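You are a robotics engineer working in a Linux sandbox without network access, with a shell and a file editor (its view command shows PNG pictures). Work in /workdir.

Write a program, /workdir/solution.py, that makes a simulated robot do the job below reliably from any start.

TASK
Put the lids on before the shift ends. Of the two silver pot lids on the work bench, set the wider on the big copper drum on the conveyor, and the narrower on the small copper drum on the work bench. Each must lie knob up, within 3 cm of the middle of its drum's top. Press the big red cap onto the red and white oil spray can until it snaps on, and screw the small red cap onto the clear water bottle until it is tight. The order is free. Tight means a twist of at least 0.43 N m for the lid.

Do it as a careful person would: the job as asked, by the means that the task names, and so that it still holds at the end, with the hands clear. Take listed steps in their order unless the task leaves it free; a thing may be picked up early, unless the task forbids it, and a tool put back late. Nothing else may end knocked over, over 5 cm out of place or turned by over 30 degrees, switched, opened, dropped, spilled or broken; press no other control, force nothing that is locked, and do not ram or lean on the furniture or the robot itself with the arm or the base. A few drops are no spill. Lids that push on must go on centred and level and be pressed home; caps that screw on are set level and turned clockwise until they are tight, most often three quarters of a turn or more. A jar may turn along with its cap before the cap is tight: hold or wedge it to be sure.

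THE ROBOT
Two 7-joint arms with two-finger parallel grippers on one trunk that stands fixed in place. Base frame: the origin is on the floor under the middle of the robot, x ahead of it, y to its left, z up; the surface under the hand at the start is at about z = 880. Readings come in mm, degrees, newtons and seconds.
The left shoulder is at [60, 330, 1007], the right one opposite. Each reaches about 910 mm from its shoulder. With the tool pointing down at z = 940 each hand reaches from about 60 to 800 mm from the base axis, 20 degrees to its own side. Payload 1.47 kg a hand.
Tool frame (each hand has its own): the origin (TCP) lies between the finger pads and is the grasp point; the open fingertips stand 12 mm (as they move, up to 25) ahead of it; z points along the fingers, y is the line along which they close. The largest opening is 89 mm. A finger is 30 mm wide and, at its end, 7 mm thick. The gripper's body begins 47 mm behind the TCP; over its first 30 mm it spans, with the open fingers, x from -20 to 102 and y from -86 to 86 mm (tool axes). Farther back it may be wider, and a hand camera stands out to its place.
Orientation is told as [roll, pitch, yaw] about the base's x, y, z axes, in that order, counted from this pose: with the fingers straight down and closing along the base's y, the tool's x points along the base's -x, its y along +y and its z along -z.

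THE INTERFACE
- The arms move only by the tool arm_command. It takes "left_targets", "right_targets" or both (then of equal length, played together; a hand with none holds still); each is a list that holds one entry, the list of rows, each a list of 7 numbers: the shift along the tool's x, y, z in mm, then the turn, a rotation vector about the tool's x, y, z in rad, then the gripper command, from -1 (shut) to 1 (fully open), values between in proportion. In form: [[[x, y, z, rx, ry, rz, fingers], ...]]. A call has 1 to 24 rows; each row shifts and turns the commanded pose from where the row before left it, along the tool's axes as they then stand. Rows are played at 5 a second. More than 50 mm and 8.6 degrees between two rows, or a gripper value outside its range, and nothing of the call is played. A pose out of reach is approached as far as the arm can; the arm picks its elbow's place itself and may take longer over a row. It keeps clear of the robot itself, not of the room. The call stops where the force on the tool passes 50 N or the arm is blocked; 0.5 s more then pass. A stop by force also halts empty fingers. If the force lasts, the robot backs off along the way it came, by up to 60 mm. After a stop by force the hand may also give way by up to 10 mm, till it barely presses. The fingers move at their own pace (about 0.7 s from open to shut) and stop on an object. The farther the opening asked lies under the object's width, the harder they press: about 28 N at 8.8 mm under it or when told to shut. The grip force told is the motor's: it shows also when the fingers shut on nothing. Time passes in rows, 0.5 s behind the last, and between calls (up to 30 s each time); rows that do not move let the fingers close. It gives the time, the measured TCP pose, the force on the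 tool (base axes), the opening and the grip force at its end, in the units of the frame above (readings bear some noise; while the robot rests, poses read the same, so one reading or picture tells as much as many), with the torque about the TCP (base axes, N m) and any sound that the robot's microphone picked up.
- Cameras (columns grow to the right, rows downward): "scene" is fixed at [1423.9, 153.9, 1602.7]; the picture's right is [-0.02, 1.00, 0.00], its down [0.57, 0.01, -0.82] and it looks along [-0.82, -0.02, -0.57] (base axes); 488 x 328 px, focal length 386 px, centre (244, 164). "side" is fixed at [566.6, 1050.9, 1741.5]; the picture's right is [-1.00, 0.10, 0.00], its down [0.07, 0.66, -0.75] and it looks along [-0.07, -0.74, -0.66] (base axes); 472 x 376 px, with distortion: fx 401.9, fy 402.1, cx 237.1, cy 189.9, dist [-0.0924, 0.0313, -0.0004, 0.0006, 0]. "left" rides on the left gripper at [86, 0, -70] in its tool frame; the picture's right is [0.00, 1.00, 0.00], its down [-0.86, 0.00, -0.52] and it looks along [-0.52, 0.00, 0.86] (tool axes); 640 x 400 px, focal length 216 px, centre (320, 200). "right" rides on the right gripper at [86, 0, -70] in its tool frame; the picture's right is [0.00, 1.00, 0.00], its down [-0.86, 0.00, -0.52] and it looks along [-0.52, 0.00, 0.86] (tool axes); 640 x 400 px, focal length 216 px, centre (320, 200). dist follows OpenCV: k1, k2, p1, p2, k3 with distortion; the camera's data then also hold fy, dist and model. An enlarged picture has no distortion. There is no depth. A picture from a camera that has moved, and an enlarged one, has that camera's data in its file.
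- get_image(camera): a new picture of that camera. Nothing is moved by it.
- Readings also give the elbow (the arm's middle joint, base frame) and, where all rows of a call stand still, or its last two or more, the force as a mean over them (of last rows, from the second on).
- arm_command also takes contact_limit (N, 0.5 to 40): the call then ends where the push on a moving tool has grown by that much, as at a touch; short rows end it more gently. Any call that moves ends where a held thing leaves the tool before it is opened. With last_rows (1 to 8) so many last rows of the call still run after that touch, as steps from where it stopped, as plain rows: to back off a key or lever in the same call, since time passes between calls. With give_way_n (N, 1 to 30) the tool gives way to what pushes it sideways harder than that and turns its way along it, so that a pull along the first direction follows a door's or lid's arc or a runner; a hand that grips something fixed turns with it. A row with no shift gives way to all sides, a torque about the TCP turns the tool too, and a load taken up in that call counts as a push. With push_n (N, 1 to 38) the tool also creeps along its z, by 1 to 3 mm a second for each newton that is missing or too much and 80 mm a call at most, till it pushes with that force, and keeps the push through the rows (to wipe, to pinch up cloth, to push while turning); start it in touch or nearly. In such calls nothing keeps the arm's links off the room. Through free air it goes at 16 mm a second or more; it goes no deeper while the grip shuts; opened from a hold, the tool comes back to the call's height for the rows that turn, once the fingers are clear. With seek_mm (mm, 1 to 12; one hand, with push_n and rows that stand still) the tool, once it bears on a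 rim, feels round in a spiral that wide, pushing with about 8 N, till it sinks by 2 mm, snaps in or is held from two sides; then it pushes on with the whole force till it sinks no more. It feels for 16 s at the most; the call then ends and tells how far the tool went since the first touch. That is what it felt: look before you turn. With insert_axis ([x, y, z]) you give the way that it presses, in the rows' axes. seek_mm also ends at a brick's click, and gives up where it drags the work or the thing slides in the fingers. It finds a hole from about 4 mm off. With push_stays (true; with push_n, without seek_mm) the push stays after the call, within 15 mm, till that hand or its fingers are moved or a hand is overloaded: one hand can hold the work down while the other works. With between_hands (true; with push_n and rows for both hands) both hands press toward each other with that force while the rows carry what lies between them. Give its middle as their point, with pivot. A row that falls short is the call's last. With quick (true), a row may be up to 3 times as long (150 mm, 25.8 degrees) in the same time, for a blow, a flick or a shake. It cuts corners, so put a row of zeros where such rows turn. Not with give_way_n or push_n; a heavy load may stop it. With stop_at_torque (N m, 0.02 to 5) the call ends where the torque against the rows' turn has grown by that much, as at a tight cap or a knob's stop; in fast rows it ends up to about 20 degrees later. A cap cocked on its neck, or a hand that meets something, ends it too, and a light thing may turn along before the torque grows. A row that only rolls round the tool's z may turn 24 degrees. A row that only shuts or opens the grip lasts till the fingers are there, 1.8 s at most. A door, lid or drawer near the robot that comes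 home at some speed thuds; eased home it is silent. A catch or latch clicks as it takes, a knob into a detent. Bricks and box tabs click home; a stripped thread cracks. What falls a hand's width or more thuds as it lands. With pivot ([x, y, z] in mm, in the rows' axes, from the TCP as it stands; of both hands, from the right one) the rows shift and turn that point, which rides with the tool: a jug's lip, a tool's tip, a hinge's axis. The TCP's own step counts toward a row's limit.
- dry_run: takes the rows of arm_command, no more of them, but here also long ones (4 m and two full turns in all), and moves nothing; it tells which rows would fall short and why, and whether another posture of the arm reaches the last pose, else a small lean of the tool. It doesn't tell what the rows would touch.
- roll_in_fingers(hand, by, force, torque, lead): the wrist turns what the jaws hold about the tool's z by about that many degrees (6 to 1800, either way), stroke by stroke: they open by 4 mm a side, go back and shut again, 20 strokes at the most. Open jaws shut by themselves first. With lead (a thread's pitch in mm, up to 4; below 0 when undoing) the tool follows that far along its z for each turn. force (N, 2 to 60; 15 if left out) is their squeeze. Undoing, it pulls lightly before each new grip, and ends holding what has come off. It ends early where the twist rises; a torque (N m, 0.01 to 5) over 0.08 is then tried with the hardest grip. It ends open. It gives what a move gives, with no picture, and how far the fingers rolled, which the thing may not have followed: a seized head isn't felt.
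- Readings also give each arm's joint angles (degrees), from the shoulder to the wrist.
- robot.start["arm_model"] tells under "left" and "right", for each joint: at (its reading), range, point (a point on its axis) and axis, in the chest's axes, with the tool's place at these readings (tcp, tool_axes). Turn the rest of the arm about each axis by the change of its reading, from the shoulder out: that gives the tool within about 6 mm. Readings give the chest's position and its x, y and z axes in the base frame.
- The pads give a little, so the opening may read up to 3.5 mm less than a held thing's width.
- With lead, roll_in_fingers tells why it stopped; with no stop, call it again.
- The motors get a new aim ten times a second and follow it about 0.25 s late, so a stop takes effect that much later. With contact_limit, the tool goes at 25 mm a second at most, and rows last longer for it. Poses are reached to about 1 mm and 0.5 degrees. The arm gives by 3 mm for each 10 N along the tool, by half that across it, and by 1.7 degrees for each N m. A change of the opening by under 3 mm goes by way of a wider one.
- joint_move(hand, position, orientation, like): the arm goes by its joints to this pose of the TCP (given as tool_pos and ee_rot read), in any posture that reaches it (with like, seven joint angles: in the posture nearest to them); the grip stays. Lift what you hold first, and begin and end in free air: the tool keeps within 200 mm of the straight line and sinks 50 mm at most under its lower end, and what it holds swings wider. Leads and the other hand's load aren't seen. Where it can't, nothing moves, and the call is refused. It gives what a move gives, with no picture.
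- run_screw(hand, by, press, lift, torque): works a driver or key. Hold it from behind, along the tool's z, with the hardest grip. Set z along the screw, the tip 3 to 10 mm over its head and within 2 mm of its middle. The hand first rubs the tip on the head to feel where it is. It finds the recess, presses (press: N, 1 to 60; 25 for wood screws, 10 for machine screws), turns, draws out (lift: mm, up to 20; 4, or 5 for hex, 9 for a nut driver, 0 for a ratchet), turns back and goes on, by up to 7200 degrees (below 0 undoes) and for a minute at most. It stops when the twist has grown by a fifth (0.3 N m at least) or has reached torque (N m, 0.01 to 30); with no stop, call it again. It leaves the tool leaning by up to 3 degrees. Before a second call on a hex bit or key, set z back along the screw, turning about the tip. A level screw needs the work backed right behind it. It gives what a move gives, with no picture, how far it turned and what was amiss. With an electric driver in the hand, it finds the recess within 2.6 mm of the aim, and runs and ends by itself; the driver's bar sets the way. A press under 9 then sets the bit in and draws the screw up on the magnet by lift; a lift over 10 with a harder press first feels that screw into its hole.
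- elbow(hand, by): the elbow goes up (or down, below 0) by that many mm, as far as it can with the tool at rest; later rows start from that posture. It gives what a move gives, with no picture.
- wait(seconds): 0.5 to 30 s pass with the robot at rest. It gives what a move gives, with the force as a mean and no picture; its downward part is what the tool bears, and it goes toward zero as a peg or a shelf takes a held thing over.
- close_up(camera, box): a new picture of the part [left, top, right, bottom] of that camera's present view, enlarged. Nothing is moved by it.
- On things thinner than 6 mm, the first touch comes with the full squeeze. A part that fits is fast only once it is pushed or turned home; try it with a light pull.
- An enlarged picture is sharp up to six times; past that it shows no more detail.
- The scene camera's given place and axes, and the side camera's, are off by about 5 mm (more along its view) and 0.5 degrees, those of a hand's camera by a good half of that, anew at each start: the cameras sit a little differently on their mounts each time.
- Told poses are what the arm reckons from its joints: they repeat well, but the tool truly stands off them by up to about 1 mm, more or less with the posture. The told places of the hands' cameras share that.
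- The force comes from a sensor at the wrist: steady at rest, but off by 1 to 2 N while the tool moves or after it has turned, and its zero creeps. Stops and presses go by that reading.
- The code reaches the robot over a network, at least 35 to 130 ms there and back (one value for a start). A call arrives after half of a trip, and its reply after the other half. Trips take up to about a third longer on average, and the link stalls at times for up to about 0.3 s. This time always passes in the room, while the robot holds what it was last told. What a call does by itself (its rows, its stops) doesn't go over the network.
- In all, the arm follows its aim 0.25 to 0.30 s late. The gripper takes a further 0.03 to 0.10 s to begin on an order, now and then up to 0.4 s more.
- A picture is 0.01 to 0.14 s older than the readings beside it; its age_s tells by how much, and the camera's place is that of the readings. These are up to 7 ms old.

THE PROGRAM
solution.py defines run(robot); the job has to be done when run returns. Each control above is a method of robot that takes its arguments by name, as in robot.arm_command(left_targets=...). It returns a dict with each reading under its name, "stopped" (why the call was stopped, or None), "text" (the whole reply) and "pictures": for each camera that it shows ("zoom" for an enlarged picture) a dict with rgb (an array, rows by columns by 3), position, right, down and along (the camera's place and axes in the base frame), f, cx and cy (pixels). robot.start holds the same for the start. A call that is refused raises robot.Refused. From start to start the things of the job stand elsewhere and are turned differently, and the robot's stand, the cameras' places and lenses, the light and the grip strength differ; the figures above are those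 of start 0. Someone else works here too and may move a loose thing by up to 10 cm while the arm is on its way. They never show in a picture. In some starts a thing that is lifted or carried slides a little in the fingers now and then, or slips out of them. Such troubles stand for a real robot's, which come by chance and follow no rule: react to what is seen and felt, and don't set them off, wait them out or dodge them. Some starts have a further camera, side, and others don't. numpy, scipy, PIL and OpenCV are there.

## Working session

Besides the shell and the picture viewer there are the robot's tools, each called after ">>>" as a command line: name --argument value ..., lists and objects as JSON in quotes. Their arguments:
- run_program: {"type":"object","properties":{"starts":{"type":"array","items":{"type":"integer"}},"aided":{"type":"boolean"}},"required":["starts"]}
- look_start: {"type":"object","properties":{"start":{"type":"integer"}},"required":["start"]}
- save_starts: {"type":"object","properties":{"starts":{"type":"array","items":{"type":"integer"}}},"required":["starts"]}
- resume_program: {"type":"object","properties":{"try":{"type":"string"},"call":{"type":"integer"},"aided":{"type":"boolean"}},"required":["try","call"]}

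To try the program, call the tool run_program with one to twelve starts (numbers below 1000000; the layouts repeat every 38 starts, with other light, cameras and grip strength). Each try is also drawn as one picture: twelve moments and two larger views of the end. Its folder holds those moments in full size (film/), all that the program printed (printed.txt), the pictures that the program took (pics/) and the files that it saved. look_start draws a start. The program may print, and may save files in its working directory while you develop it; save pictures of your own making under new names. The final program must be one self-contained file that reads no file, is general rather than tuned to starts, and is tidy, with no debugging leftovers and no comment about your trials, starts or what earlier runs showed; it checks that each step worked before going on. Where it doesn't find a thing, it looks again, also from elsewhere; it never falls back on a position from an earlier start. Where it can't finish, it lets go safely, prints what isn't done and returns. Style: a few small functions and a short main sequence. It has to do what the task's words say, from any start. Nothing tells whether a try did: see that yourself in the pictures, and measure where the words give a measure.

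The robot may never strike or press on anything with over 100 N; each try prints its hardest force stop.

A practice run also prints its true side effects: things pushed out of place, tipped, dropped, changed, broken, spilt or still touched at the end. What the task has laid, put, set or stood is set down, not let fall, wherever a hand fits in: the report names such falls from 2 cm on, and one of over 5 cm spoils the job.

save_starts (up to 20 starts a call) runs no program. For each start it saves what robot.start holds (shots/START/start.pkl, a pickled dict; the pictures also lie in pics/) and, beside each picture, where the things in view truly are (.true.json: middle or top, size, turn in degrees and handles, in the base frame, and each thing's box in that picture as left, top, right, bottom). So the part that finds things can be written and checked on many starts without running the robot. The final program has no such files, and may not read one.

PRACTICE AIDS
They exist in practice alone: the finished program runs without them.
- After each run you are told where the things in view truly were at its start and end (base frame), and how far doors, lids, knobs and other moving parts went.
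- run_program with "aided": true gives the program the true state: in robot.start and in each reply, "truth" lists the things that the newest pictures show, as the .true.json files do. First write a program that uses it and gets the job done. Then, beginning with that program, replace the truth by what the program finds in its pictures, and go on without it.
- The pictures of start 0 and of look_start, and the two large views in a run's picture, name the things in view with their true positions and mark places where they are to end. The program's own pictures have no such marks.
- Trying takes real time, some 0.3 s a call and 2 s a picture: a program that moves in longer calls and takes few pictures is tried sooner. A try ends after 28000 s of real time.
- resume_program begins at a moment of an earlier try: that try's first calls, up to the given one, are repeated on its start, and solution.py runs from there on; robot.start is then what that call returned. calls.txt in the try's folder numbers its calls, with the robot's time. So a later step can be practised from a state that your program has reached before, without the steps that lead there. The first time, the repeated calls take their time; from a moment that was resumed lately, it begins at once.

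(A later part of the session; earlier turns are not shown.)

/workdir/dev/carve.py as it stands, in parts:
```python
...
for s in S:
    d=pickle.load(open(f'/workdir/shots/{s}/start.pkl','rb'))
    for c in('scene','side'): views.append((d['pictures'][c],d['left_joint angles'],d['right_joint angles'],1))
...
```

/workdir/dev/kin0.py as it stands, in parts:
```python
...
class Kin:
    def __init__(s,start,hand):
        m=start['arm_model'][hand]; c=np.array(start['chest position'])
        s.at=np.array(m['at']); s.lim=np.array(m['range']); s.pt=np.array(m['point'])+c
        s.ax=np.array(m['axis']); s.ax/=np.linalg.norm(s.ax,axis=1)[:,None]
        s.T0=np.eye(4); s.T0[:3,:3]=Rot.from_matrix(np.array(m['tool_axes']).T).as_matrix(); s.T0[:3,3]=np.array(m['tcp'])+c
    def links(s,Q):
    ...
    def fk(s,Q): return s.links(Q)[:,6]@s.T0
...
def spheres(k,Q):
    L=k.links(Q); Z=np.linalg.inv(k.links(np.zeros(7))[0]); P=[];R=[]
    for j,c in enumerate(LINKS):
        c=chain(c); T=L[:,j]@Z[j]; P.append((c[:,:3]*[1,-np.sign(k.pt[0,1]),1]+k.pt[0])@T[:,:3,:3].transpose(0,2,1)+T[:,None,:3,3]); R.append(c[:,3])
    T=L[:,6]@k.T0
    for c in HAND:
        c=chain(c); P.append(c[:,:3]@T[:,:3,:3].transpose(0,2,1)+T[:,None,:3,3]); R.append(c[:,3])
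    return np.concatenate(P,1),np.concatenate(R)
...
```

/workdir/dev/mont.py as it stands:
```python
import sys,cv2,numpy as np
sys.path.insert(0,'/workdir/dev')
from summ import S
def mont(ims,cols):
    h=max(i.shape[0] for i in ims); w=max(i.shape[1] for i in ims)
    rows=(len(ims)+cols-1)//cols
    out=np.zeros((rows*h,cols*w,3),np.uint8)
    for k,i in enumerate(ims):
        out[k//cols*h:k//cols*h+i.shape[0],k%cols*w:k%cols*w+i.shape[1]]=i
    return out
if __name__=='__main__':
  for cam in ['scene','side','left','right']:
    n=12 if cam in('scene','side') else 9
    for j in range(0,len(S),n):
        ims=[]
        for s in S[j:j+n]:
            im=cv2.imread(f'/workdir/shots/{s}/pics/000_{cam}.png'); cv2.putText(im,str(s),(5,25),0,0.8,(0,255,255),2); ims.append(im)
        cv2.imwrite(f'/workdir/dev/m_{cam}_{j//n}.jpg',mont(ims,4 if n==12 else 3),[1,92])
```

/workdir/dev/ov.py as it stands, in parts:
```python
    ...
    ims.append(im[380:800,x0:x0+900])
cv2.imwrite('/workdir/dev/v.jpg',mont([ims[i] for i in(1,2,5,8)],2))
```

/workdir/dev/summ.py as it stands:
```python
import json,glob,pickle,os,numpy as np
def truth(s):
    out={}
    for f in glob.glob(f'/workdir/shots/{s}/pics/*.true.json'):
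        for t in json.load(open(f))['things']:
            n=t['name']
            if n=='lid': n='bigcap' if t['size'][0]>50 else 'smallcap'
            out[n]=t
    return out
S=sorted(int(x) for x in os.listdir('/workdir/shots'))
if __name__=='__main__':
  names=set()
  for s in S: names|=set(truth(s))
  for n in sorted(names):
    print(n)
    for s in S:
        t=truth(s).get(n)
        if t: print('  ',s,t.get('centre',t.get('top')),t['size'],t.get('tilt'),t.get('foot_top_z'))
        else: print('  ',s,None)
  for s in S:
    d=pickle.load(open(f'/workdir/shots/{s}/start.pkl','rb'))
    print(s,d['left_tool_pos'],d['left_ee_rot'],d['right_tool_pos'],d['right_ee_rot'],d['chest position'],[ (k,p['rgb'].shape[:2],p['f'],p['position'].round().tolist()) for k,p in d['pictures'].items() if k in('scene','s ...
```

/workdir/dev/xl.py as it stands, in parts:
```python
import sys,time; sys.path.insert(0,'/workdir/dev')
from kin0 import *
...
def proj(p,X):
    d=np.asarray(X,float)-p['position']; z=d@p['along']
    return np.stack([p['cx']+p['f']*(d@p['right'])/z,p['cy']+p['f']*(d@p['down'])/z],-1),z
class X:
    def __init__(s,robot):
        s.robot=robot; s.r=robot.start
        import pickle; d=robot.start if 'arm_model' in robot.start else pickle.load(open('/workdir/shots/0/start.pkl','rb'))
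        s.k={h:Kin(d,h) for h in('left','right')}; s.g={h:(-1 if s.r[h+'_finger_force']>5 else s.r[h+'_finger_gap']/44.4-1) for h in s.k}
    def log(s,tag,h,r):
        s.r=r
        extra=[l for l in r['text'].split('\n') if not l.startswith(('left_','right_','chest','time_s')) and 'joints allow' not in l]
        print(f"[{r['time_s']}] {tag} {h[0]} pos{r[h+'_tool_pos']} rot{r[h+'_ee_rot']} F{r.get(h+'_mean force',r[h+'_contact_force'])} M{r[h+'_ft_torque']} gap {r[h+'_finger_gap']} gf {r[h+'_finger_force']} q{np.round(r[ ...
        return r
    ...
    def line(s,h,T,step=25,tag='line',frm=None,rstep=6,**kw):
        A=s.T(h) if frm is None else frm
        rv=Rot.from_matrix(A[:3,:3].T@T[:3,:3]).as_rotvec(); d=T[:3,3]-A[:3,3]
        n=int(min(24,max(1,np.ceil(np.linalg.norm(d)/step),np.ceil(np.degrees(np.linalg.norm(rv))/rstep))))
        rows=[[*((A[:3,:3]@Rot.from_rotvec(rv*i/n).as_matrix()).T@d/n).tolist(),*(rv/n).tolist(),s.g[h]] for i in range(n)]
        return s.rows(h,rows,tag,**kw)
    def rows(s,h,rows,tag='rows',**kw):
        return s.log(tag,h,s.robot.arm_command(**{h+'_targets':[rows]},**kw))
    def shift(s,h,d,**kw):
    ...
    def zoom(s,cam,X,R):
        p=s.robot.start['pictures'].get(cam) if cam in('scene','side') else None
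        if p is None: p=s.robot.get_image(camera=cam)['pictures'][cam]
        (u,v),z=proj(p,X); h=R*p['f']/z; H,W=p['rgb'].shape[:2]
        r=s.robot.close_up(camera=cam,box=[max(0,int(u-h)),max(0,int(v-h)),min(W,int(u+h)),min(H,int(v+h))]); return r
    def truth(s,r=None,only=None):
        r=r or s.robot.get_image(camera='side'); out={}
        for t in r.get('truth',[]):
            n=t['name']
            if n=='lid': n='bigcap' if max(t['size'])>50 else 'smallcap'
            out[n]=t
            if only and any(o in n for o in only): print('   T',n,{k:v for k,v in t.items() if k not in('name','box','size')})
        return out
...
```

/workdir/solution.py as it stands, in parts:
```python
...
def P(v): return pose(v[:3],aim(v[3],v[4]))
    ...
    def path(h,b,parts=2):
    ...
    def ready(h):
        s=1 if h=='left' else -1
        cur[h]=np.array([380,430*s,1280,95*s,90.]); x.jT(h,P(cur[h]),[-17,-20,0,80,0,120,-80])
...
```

```bash
cd /workdir && cat > dev/t4.py <<'E'
import sys; sys.path.insert(0,'/workdir/dev')
from xl import *; from summ import *; import cv2
from mont import mont
d=pickle.load(open('/workdir/shots/0/start.pkl','rb')); k=Kin(d,'left'); P=d['pictures']
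def ray(p,u,v):
    r=np.array(p['along'])+(u-p['cx'])/p['f']*np.array(p['right'])+(v-p['cy'])/p['f']*np.array(p['down']); return np.array(p['position']),r/np.linalg.norm(r)
def tri(obs):
    A=0;b=0
    for c,u,v in obs:
        o,r=ray(P[c],u,v); M=np.eye(3)-np.outer(r,r); A=A+M; b=b+M@o
    return np.linalg.solve(A,b)
print('bracket',tri([('scene',224,209),('side',172,181),('left',264,271),('right',382,265)]))
print('wheel',tri([('side',179,108),('right',166,235)]))
o,r=ray(json.load(open('/workdir/runs/003_start0/pics/001_zoom.json')),254,104); post=o+r*(745-o[2])/r[2]; print('post',post)
for q in ([-21,-46,43,100,4,60,27],[-41,-62,86,109,8,0,54],[-41,-56,84,106,-9,3,64],[-3,-30,53,116,-6,32,36],[-43,-42,55,136,-15,16,54],[11.7,9.2,13.9,72.4,-55.7,33.3,41.6]):
    Ps,R=spheres(k,np.array(q,float)); dd=np.linalg.norm(Ps[0,:,:2]-post[:2],axis=1)-R; print(q,dd.min().round(),Ps[0,dd.argmin()],k.fk(q)[0,:3,3])
def projd(p,X):
    d=X-p['position']; z=d@p['along']; x=d@p['right']/z; y=d@p['down']/z
    if 'dist' in p:
        r2=np.minimum(x*x+y*y,1.5); kk=1+p['dist'][0]*r2+p['dist'][1]*r2*r2; x=x*kk;y=y*kk
    return (p['cx']+p['f']*x-.5).astype('f4'),(p['cy']+p['f']*y-.5).astype('f4')
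ims=[]
for Z in (880,935):
    st=[]
    for s in S:
        t=truth(s)
        if 'bigcap' not in t: continue
        off=np.array(t['bigcap']['centre'])-[330,80,903]
        xs=np.arange(1200,0,-2.);ys=np.arange(1100,-700,-2.); G=np.stack([*np.meshgrid(xs,ys,indexing='ij'),np.full((len(xs),len(ys)),Z)],-1)+off
        dd=pickle.load(open(f'/workdir/shots/{s}/start.pkl','rb'))
        for c in('scene',):
            p=dd['pictures'][c]; st.append(cv2.remap(p['rgb'].astype('f4'),*projd(p,G),1,borderValue=(np.nan,)*3).astype('f2'))
    st=np.array(st); im=np.stack([np.nanmedian(st[:,i].astype('f4'),0) for i in range(len(xs))]); im=(255*(np.nan_to_num(im)/255)**0.6).astype('u1')[:,:,::-1].copy()
    for x in range(0,1200,100): cv2.putText(im,'-'+str(x),(0,(1200-x)//2+4),0,0.4,(0,255,255))
    for y in range(-600,1100,100): cv2.putText(im,'|'+str(y),((1100-y)//2,590),0,0.4,(0,255,255))
    ims.append(im)
cv2.imwrite('/workdir/dev/v.jpg',mont(ims,2))
E
python3 dev/t4.py 2>&1 | grep -v -i warn
```

```text
bracket [670.   81.9 928.9]
wheel [ 667.3 -564.2  809.7]
post [-94.1   5.  745. ]
[-21, -46, 43, 100, 4, 60, 27] 113.0 [ -35.9  153.5 1348.8] [ 389.5   38.5 1367.8]
[-41, -62, 86, 109, 8, 0, 54] -0.0 [ -47.9   12.1 1174.7] [ 347.6 -290.7 1172.3]
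[-41, -56, 84, 106, -9, 3, 64] 14.0 [ -36.8   25.5 1212.2] [ 352.  -288.6 1203.8]
[-3, -30, 53, 116, -6, 32, 36] 150.0 [  41.2  146.9 1330.1] [ 374.3 -120.9 1225.3]
[-43, -42, 55, 136, -15, 16, 54] 114.0 [ -39.4  159.3 1231.1] [ 560.3  203.2 1148.6]
[11.7, 9.2, 13.9, 72.4, -55.7, 33.3, 41.6] 233.0 [  44.8  256.5 1007.1] [ 702.3  107.8 1411.3]
```

View /workdir/dev/v.jpg

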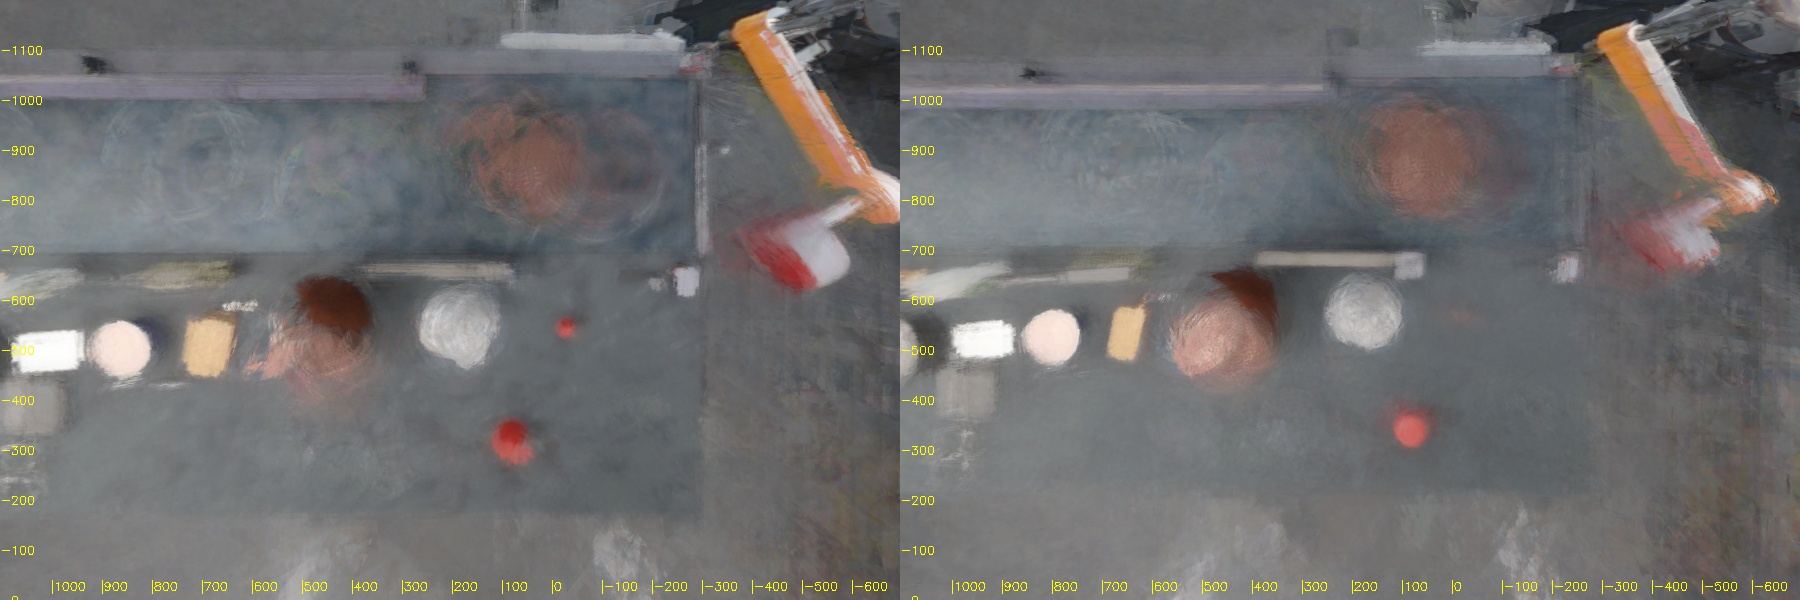

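```bash
cd /workdir && df -h . | tail -1
mkdir -p dev/src; cat > dev/src/0head.py <<'E'
"""Put the pot lids on the copper drums and the red caps on the spray can and the bottle.

Lengths are in mm, angles in degrees.  A pose of a hand is (x, y, z, heading, pitch): the
fingers point toward the heading, pitch degrees below level, and close along a level line.
"""
from collections import namedtuple

import cv2
import numpy as np
from scipy.optimize import least_squares
from scipy.spatial.transform import Rotation

BENCH = 880.0
UP = np.array([0.0, 0.0, 1.0])
WIDE_OPEN = 89.0
TIGHT = 0.43
RANDOM = np.random.default_rng(0)


class Trouble(Exception):
    """A step did not go as planned."""


E
cat > dev/src/1things.py <<'E'
# ---------------------------------------------------------------- the things of the job

class Thing:
    """A round thing that stands upright.

    body:  its bulk, as cylinders (radius, top) that stand on its foot
    marks: what it is recognised by, as cylinders (colour, radius, bottom, top)
    grip:  how it is taken from above, as (width, height of the TCP over its foot)
    """

    def __init__(self, name, body, marks, grip=(0, 0)):
        self.name, self.body, self.marks = name, body, marks
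        self.width, self.grip_height = grip
        self.radius, self.height = np.max(body, axis=0)
        self.foot = None
        self.home = None

    def solids(self, foot=None):
        x, y, z = self.foot if foot is None else foot
        return np.array([[x, y, z + top / 2, top / 2, radius, 0] for radius, top in self.body])


def pot_lid(name, radius):
    return Thing(name, [(radius, 12), (0.8 * radius, 28), (20, 62)],
                 [('bright', radius, 1, 2)], grip=(38, 55))


def drum(name, radius, height):
    return Thing(name, [(1.08 * radius, height)], [('copper', radius, 6, height - 4)])


def gaps(a, b):
    """Distances between solids: upright cylinders (x, y, z, half height, radius, padding)."""
    a, b = a[..., None, :].astype(np.float32), b.astype(np.float32)
    across = np.sqrt((a[..., 0] - b[:, 0]) ** 2 + (a[..., 1] - b[:, 1]) ** 2) - a[..., 4] - b[:, 4]
    above = np.abs(a[..., 2] - b[:, 2]) - a[..., 3] - b[:, 3]
    outside = np.sqrt(np.maximum(across, 0) ** 2 + np.maximum(above, 0) ** 2)
    return outside + np.minimum(np.maximum(across, above), 0) - a[..., 5] - b[:, 5]


E
cat > dev/src/2arm.py <<'E'
# ---------------------------------------------------------------- the arms

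# Chains of balls (x, y, z, radius) that enclose links 1 to 6 of the right arm, measured from
# its shoulder with all joints at zero.  The left arm is its mirror image.
LINKS = [
    [(0, 0, -60, 54), (0, -8, 0, 56)],
    [(0, 75, 0, 54), (0, 75, 115, 52), (0, 0, 120, 50), (0, 0, 190, 48)],
    [(22, 18, 245, 44), (52, 25, 293, 50)],
    [(52, -20, 293, 48), (52, -68, 293, 50), (-25, -68, 380, 50), (-25, 0, 390, 47),
     (-25, 0, 480, 46)],
    [(-25, -20, 510, 42), (-25, -55, 570, 40), (-25, -58, 635, 44)],
    [(-25, -20, 635, 44), (-25, 22, 635, 45), (-101, 0, 630, 47), (-101, 0, 740, 42)],
]
POST = np.array([[-95, 0, 1300, 600, 70, 0]])


def frame(pose):
    """The 4 x 4 tool frames of poses."""
    pose = np.asarray(pose, float)
    h, p = np.radians(pose[..., 3]), np.radians(pose[..., 4])
    out = np.zeros(pose.shape[:-1] + (4, 4))
    out[..., :3, 0] = np.stack([np.cos(h) * np.sin(p), np.sin(h) * np.sin(p), np.cos(p)], -1)
    out[..., :2, 1] = np.stack([np.sin(h), -np.cos(h)], -1)
    out[..., :3, 2] = np.stack([np.cos(h) * np.cos(p), np.sin(h) * np.cos(p), -np.sin(p)], -1)
    out[..., :3, 3], out[..., 3, 3] = pose[..., :3], 1
    return out


def shifted(pose, up=0.0, back=0.0):
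    """The pose raised, and drawn back level against its heading."""
    h = np.radians(pose[3])
    return pose + np.array([-back * np.cos(h), -back * np.sin(h), up, 0, 0])


def beads(chain):
    """A chain of balls filled in so that they overlap."""
    chain = np.array(chain, float)
    return np.vstack([np.linspace(a, b, int(np.linalg.norm(b - a) / 48) + 1, endpoint=False)
                      for a, b in zip(chain, chain[1:])] + [chain[-1]])


def hand_balls(opening):
    """Balls that enclose the camera, the gripper's body and the fingers, in tool axes."""
    half = np.vstack([beads([(0, 24, -110, 34), (0, 28, -72, 26)]),
                      beads([(0, 40 + 0.3 * opening, -58, 21), (0, opening / 2, 4, 17)])])
    return np.vstack([half, half * [1, -1, 1, 1], [(60, 0, -105, 18), (92, 0, -80, 26)]])


class Arm:
    """One arm: a model of its links, and the moves that it makes."""

    def __init__(self, cell, side):
        self.cell, self.side = cell, side
        self.sign = 1 if side == 'left' else -1
        self.ready = np.array([380, 430 * self.sign, 1280, 95 * self.sign, 90.0])
        self.opening = WIDE_OPEN
        self.load = None
        self.mount = np.zeros(6)
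        model, chest = cell.now['arm_model'][side], np.array(cell.now['chest position'])
        self.at, self.limits = np.array(model['at']), np.array(model['range']).T
        self.points, self.axes = np.array(model['point']) + chest, np.array(model['axis'])
        self.shoulder = self.points[0]
        self.tool = np.eye(4)
        self.tool[:3] = np.column_stack([*model['tool_axes'], model['tcp'] + chest])
        self.balls = [beads(chain) for chain in LINKS]
        for balls, link in zip(self.balls, self.links(np.zeros((1, 7)))[0]):
            upright = balls[:, :3] * [1, -self.sign, 1] + self.shoulder
            balls[:, :3] = (upright - link[:3, 3]) @ link[:3, :3]

    def reading(self, name):
        return np.array(self.cell.now[f'{self.side}_{name}'])

    def frame(self):
        out = np.eye(4)
        out[:3, :3] = Rotation.from_euler('xyz', self.reading('ee_rot'), degrees=True).as_matrix()
        out[:3, 3] = self.reading('tool_pos')
        return out * [-1, 1, -1, 1]

    def bearing(self, point):
        return np.degrees(np.arctan2(point[1] - self.shoulder[1], point[0] - self.shoulder[0]))

    def distance(self, point):
        return np.linalg.norm(point[..., :2] - self.shoulder[:2], axis=-1)

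    def pose(self):
        """The measured pose, its heading counted the way that the last joint is wound."""
        tool = self.frame()
        wound = self.bearing(tool[:3, 3]) + self.sign * self.reading('joint angles')[6]
        heading = (np.degrees(np.arctan2(tool[0, 1], -tool[1, 1])) - wound + 180) % 360 - 180
        return np.r_[tool[:3, 3], wound + heading, np.degrees(np.arctan2(-tool[2, 2], tool[2, 0]))]

    def links(self, joints):
        """For each row of joint angles, how each link has moved from the model's posture."""
        angle = np.radians(joints - self.at)[..., None, None]
        cross = np.cross(np.eye(3), self.axes[:, None])
        out = np.tile(np.eye(4), (len(joints), 7, 1, 1))
        out[..., :3, :3] += np.sin(angle) * cross + (1 - np.cos(angle)) * (cross @ cross)
        out[..., :3, 3] = self.points - (out[..., :3, :3] @ self.points[..., None])[..., 0]
        for j in range(1, 7):
            out[:, j] = out[:, j - 1] @ out[:, j]
        return out

    def follow(self, joints, poses):
        """Where the least joint motion toward nearby poses leads, and by how much it misses."""
        goal = frame(poses)
        for _ in range(3):
            links = self.links(joints)
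            tool = links[:, 6] @ self.tool
            axes = (links[..., :3, :3] @ self.axes[..., None])[..., 0]
            points = (links[..., :3, :3] @ self.points[..., None])[..., 0] + links[..., :3, 3]
            rates = np.concatenate([np.cross(axes, tool[:, None, :3, 3] - points), 300 * axes], 2)
            turn = np.cross(tool[:, :3, :3], goal[:, :3, :3], axis=1).sum(2) / 2
            error = np.concatenate([(goal - tool)[:, :3, 3], 300 * turn], 1)[..., None]
            step = rates @ np.linalg.solve(rates.transpose(0, 2, 1) @ rates + 20 * np.eye(6), error)
            joints = joints + np.degrees(step[..., 0])
        return joints, np.linalg.norm(error, axis=(1, 2))

    def solids(self, joints, load=None):
        """For each row of joint angles, solids that enclose the arm, the hand and its load."""
        links = self.links(np.atleast_2d(joints))
        links[:, 6] = links[:, 6] @ self.tool
        parts = []
        for link, balls in zip(links.swapaxes(0, 1), self.balls + [hand_balls(self.opening)]):
            part = np.zeros((len(link), len(balls), 6))
            part[..., :3] = balls[:, :3] @ link[:, :3, :3].swapaxes(1, 2) + link[:, None, :3, 3]
            part[..., 5] = balls[:, 3]
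            parts.append(part)
        if load:
            parts.append(np.tile(load.solids(-load.grip_height * UP), (len(links), 1, 1)))
            parts[-1][..., :3] += links[:, 6, None, :3, 3]
        return np.concatenate(parts, 1)

    def play(self, rows, **options):
        """Play rows; tell whether they ran to their end."""
        fingers = -1.0 if self.load else 2 * self.opening / WIDE_OPEN - 1
        rows = [[*map(float, row), fingers] for row in rows]
        reply = self.cell.call('arm_command', **{f'{self.side}_targets': [rows]}, **options)
        if self.load and self.reading('finger_gap') < 6:
            lost, self.load = self.load, None
            raise Trouble(f'the {lost.name} is not in the fingers')
        if reply['stopped'] and not options:
            raise Trouble(reply['stopped'])
        return not reply['stopped']

    def move(self, goal, step=32.0, **options):
        """Go straight to a pose in rows of about step mm; tell whether the hand got there."""
        start = self.pose()
        count = int(max(np.linalg.norm((goal - start)[:3]) / step,
                        np.linalg.norm((goal - start)[3:]) / 7)) + 1
        frames = frame(np.linspace(start, goal, count + 1))
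        frames[0] = self.frame()
        steps = np.linalg.inv(frames[:-1]) @ frames[1:]
        rows = np.c_[steps[:, :3, 3], Rotation.from_matrix(steps[:, :3, :3]).as_rotvec()]
        return all(self.play(part, **options) for part in np.array_split(rows, (count + 23) // 24))

    def open(self, opening=WIDE_OPEN):
        self.load, self.opening = None, min(opening, WIDE_OPEN)
        self.play(np.zeros((1, 6)))

    def grip(self, thing):
        self.load, self.opening = thing, thing.width
        self.play(np.zeros((2, 6)))


E
cat > dev/src/3plan.py <<'E'
# ---------------------------------------------------------------- planning

Plan = namedtuple('Plan', 'score arm route work sweep blockers')


def trace(arm, joints, paths, groups, load):
    """Predict how the arm runs along paths of poses.

    Returns the postures on the way, and for each path its least gap to each group of solids
    and a cost, which is infinite where the arm can't follow.
    """
    solids, starts = np.vstack(groups), np.cumsum([0] + [len(g) for g in groups[:-1]])
    least = np.full((len(paths), len(groups)), 1e3)
    cost, slack, postures = np.zeros(len(paths)), np.full(len(paths), 25.0), [joints]
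    for a, b in zip(paths.swapaxes(0, 1), paths.swapaxes(0, 1)[1:]):
        length = np.linalg.norm((b - a) / [28, 28, 28, 9, 9], axis=1)
        count = int(length.max()) + 1
        for part in np.arange(1, count + 1) / count:
            live, joints = np.isfinite(cost), joints.copy()
            joints[live], miss = arm.follow(joints[live], (a + part * (b - a))[live])
            body = arm.solids(joints[live], load)
            near = np.minimum.reduceat(gaps(body, solids).min(1), starts, axis=1)
            least[live] = np.minimum(least[live], near)
            lowest = np.where(body[..., 5] > 25, body[..., 2] - body[..., 5], 2e3).min(1)
            cost[live] += np.where((miss > 1) | (lowest < BENCH + 15), np.inf, 0)
            swing = np.abs(joints - postures[-1]).max(1)
            room = np.minimum(joints - arm.limits[0], arm.limits[1] - joints).min(1)
            slack = np.minimum(slack, room + 25 * (len(postures) < 3))
            cost += np.where((swing > 3 + 22 * length / count) | (slack < 8), np.inf, swing / 25)
            postures.append(joints)
        cost += length / 4
    return np.stack(postures, 1), least, cost + (25 - slack) / 2


def routes(arm, goals):
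    """A random way from the present pose to each goal: up, by way of a pose between, down."""
    count = len(goals)
    start = np.tile(arm.pose(), (count, 1))
    first, last = start.copy(), goals.copy()
    spread = RANDOM.choice([0, 0.3, 1], (count, 1))
    level = np.maximum(RANDOM.uniform(BENCH + 50, BENCH + 380, count), goals[:, 2] - 120)
    first[:, 2], last[:, 2] = np.maximum(first[:, 2], level), np.maximum(last[:, 2], level)
    for pose in first, last:
        inward = (arm.shoulder[:2] - pose[:, :2]) / arm.distance(pose)[:, None]
        rise = pose[:, 2] - (start if pose is first else goals)[:, 2]
        pose[:, :2] += inward * (rise * RANDOM.choice([0, 0.5, 1], count))[:, None]
    between = (first + last) / 2 + spread * RANDOM.normal([0, 0, 30, 0, 0], [70, 70, 40, 25, 20],
                                                         (count, 5))
    between[:, 4] = np.minimum(between[:, 4], 95)
    return np.stack([start, first, between, last, goals], 1)


def plan(arm, options, touched=(), load=None, movable=(), margin=8.0, tries=150):
    """The best of several sequences of poses, with a route to its first pose; or None.

    Within a sequence the hand may come up to the touched things and carries the load.
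    Movable things may be in the way, at a price; the plan names them as its blockers.
    """
    cell = arm.cell
    things = [t for t in cell.loose() if t is not arm.load]
    other = cell.other(arm)
    fixed = np.vstack([POST, other.solids(other.reading('joint angles'))[0, 1::2] + np.eye(6)[5] * 12])
    groups = [t.solids() for t in things] + [fixed]
    soft = np.array([t in movable for t in things] + [False])
    spared = np.array([t in touched for t in things] + [False])

    def merit(least, cost):
        blocked = soft & (least < margin + 10)
        gap = np.where(blocked, 1e3, least).min(1)
        return np.where(gap < margin, -np.inf, np.minimum(gap, 45) - cost), blocked

    works = np.array(options)[np.arange(max(tries, len(options))) % len(options)]
    ways = routes(arm, works[:, 0])
    joints = np.tile(arm.reading('joint angles'), (len(ways), 1))
    on_way, least, cost = trace(arm, joints, ways, groups, arm.load)
    score, blocked = merit(least, cost)
    keep = np.flatnonzero(np.isfinite(score))
    if not len(keep):
        return None
    at_work, least, cost = trace(arm, on_way[keep, -1], works[keep], groups, load or arm.load)
    more, also = merit(np.where(spared, 1e3, least), cost)
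    blocked = blocked[keep] | also
    score = score[keep] + more - 100 * blocked.sum(1)
    best = score.argmax()
    if not np.isfinite(score[best]):
        return None
    sweep = np.vstack([*arm.solids(on_way[keep[best]]), *arm.solids(at_work[best], load)])
    return Plan(score[best], arm, ways[keep[best], 1:], works[keep[best]], sweep,
                [t for t, hit in zip(things, blocked[best]) if hit])


E
cat > dev/t5.py <<'E'
import sys,time; sys.path.insert(0,'/workdir/dev')
from summ import *
exec(''.join(open(f'/workdir/dev/src/{n}.py').read() for n in('0head','1things','2arm','3plan')))
np.set_printoptions(precision=0,suppress=True,linewidth=200)
class C:
    def loose(s): return s.things
    def other(s,a): return s.left if a is s.right else s.right
for s in S[int(sys.argv[1]):-1:2]:
    c=C(); c.now=d=pickle.load(open(f'/workdir/shots/{s}/start.pkl','rb')); t=truth(s)
    c.left,c.right=Arm(c,'left'),Arm(c,'right')
    q7=(d['left_joint angles'][6],d['right_joint angles'][6])
    for a in(c.left,c.right):
        q=np.array([[-20,-13,0,76,0,117,75.]])
        for i in range(5): q,m=a.follow(q,a.ready[None])
        d[a.side+'_joint angles']=q[0]; d[a.side+'_tool_pos']=a.ready[:3]; d[a.side+'_ee_rot']=[0,0,a.ready[3]-180]
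    W,N,SD,BD=pot_lid('wide',87.5),pot_lid('narrow',70),drum('sd',100,120),drum('bd',120,144)
    can=Thing('can',[(33,176)],[]); bot=Thing('bottle',[(38,175),(28,205),(18,247)],[])
    c.things=[W,N,SD,BD,can,bot]
    for th,n in zip(c.things,['metal lid','small pot lid','drum small top','second copper drum top','penetrating oil can','rinse water bottle']):
        th.foot=np.r_[t[n].get('centre',t[n].get('top'))[:2],880]
    t0=time.time(); a=c.left; opts=[]
    for o in range(-70,71,10):
        g=shifted(np.r_[bot.foot+130*UP,a.bearing(bot.foot)+o,6],back=4); opts.append([shifted(g,130,85),shifted(g,0,85),g])
    p=plan(a,opts,[bot],movable=[can],margin=15,tries=240)
    print(s,q7,'hold',p and (round(p.score),round(p.work[-1,3]-a.bearing(bot.foot)),[b.name for b in p.blockers]),round(time.time()-t0,1),end=' ')
    for a in(c.left,c.right):
        D=a.distance(BD.foot)
        if D>905: continue
        opts=[]; t0=time.time()
        for pitch in (22,26,32,38):
          for o in range(-60,61,15):
            g=np.r_[W.foot+55*UP,a.bearing(W.foot)+o,pitch]; e=shifted(np.r_[BD.foot+199*UP,a.bearing(BD.foot),pitch],back=max(0,D-884))
            opts.append([shifted(g,70,20),g,shifted(g,180,20),shifted(e,36,10),e])
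        p=plan(a,opts,[W,BD],load=W,movable=[can,bot],margin=15,tries=240)
        print('| lid',a.side,round(D),p and (round(p.score),round(p.work[1,3]-a.bearing(W.foot)),int(p.work[1,4]),[b.name for b in p.blockers]),round(time.time()-t0,1),end=' ')
    print(flush=True)
E
export OMP_NUM_THREADS=1 OPENBLAS_NUM_THREADS=1; python3 dev/t5.py 0 > /tmp/a0 2>&1 & python3 dev/t5.py 1 > /tmp/a1 2>&1; wait; cat /tmp/a0 /tmp/a1 | sort -n
```

```text
/dev/vda        252G  1.6G   80G   2% /
0 (-143.3, -136.2) hold None 0.1 | lid left 896 None 0.1 | lid right 899 None 0.1 
1 (-137.8, -146.9) hold None 0.1 | lid left 877 None 0.0 
2 (-135.9, -118.0) hold None 0.1 | lid right 886 None 0.0 
3 (-133.1, -137.2) hold None 0.1 | lid right 895 None 0.0 
4 (-140.2, -141.4) hold None 0.1 | lid right 897 None 0.0 
6 (-144.2, -138.7) hold None 0.1 | lid right 881 None 0.1 
7 (-133.9, -141.7) hold None 0.1 | lid right 881 None 0.0 
8 (-136.7, 170.4) hold None 0.1 | lid right 838 None 0.0 
9 (-143.6, -137.7) hold None 0.0 | lid left 869 None 0.0 
10 (-137.4, -134.3) hold None 0.0 | lid left 894 None 0.0 | lid right 871 None 0.0 
11 (-137.0, -157.7) hold None 0.0 | lid right 895 None 0.0 
12 (-138.8, -137.7) hold None 0.1 | lid right 875 None 0.1 
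13 (-135.1, -140.3) hold None 0.0 | lid right 867 None 0.0 
14 (-144.0, -137.7) hold None 0.0 | lid right 879 None 0.0 
15 (-143.7, -137.6) hold None 0.0 | lid right 852 None 0.0 
16 (-144.7, -136.5) hold None 0.0 | lid left 847 None 0.0 
17 (149.9, -155.3) hold None 0.0 | lid right 876 None 0.1 
18 (-144.1, -145.9) hold None 0.1 | lid right 872 None 0.0 
19 (-144.3, -137.7) hold None 0.0 | lid left 897 None 0.0 
20 (-146.6, -139.9) hold None 0.1 | lid right 846 None 0.1 
21 (-143.0, -135.3) hold None 0.1 | lid right 834 None 0.1 
22 (-145.8, -139.5) hold None 0.0 | lid left 892 None 0.0 
23 (-127.6, -138.2) hold None 0.0 | lid right 853 None 0.0 
24 (-142.0, -136.7) hold None 0.0 | lid right 893 None 0.0 
25 (-137.8, -142.7) hold None 0.0 | lid left 855 None 0.0 
26 (-138.2, -142.5) hold None 0.0 | lid left 862 None 0.1 
28 (-140.3, -138.0) hold None 0.0 | lid right 880 None 0.0 
29 (-143.8, -138.9) hold None 0.0 | lid left 887 None 0.0 
30 (-137.9, -135.0) hold None 0.1 | lid right 855 None 0.0 
31 (-134.9, -137.3) hold None 0.1 | lid right 877 None 0.1 
32 (-138.6, -136.7) hold None 0.1 | lid right 885 None 0.0 
33 (-145.6, -145.1) hold None 0.0 | lid left 889 None 0.0 
34 (-130.6, -127.8) hold None 0.0 | lid left 898 None 0.0 
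35 (-136.6, -138.7) hold None 0.0 | lid right 889 None 0.0 
36 (-146.8, -144.6) hold None 0.1 | lid left 883 None 0.0 
37 (-140.3, -130.9) hold None 0.1 | lid left 870 None 0.0 
```

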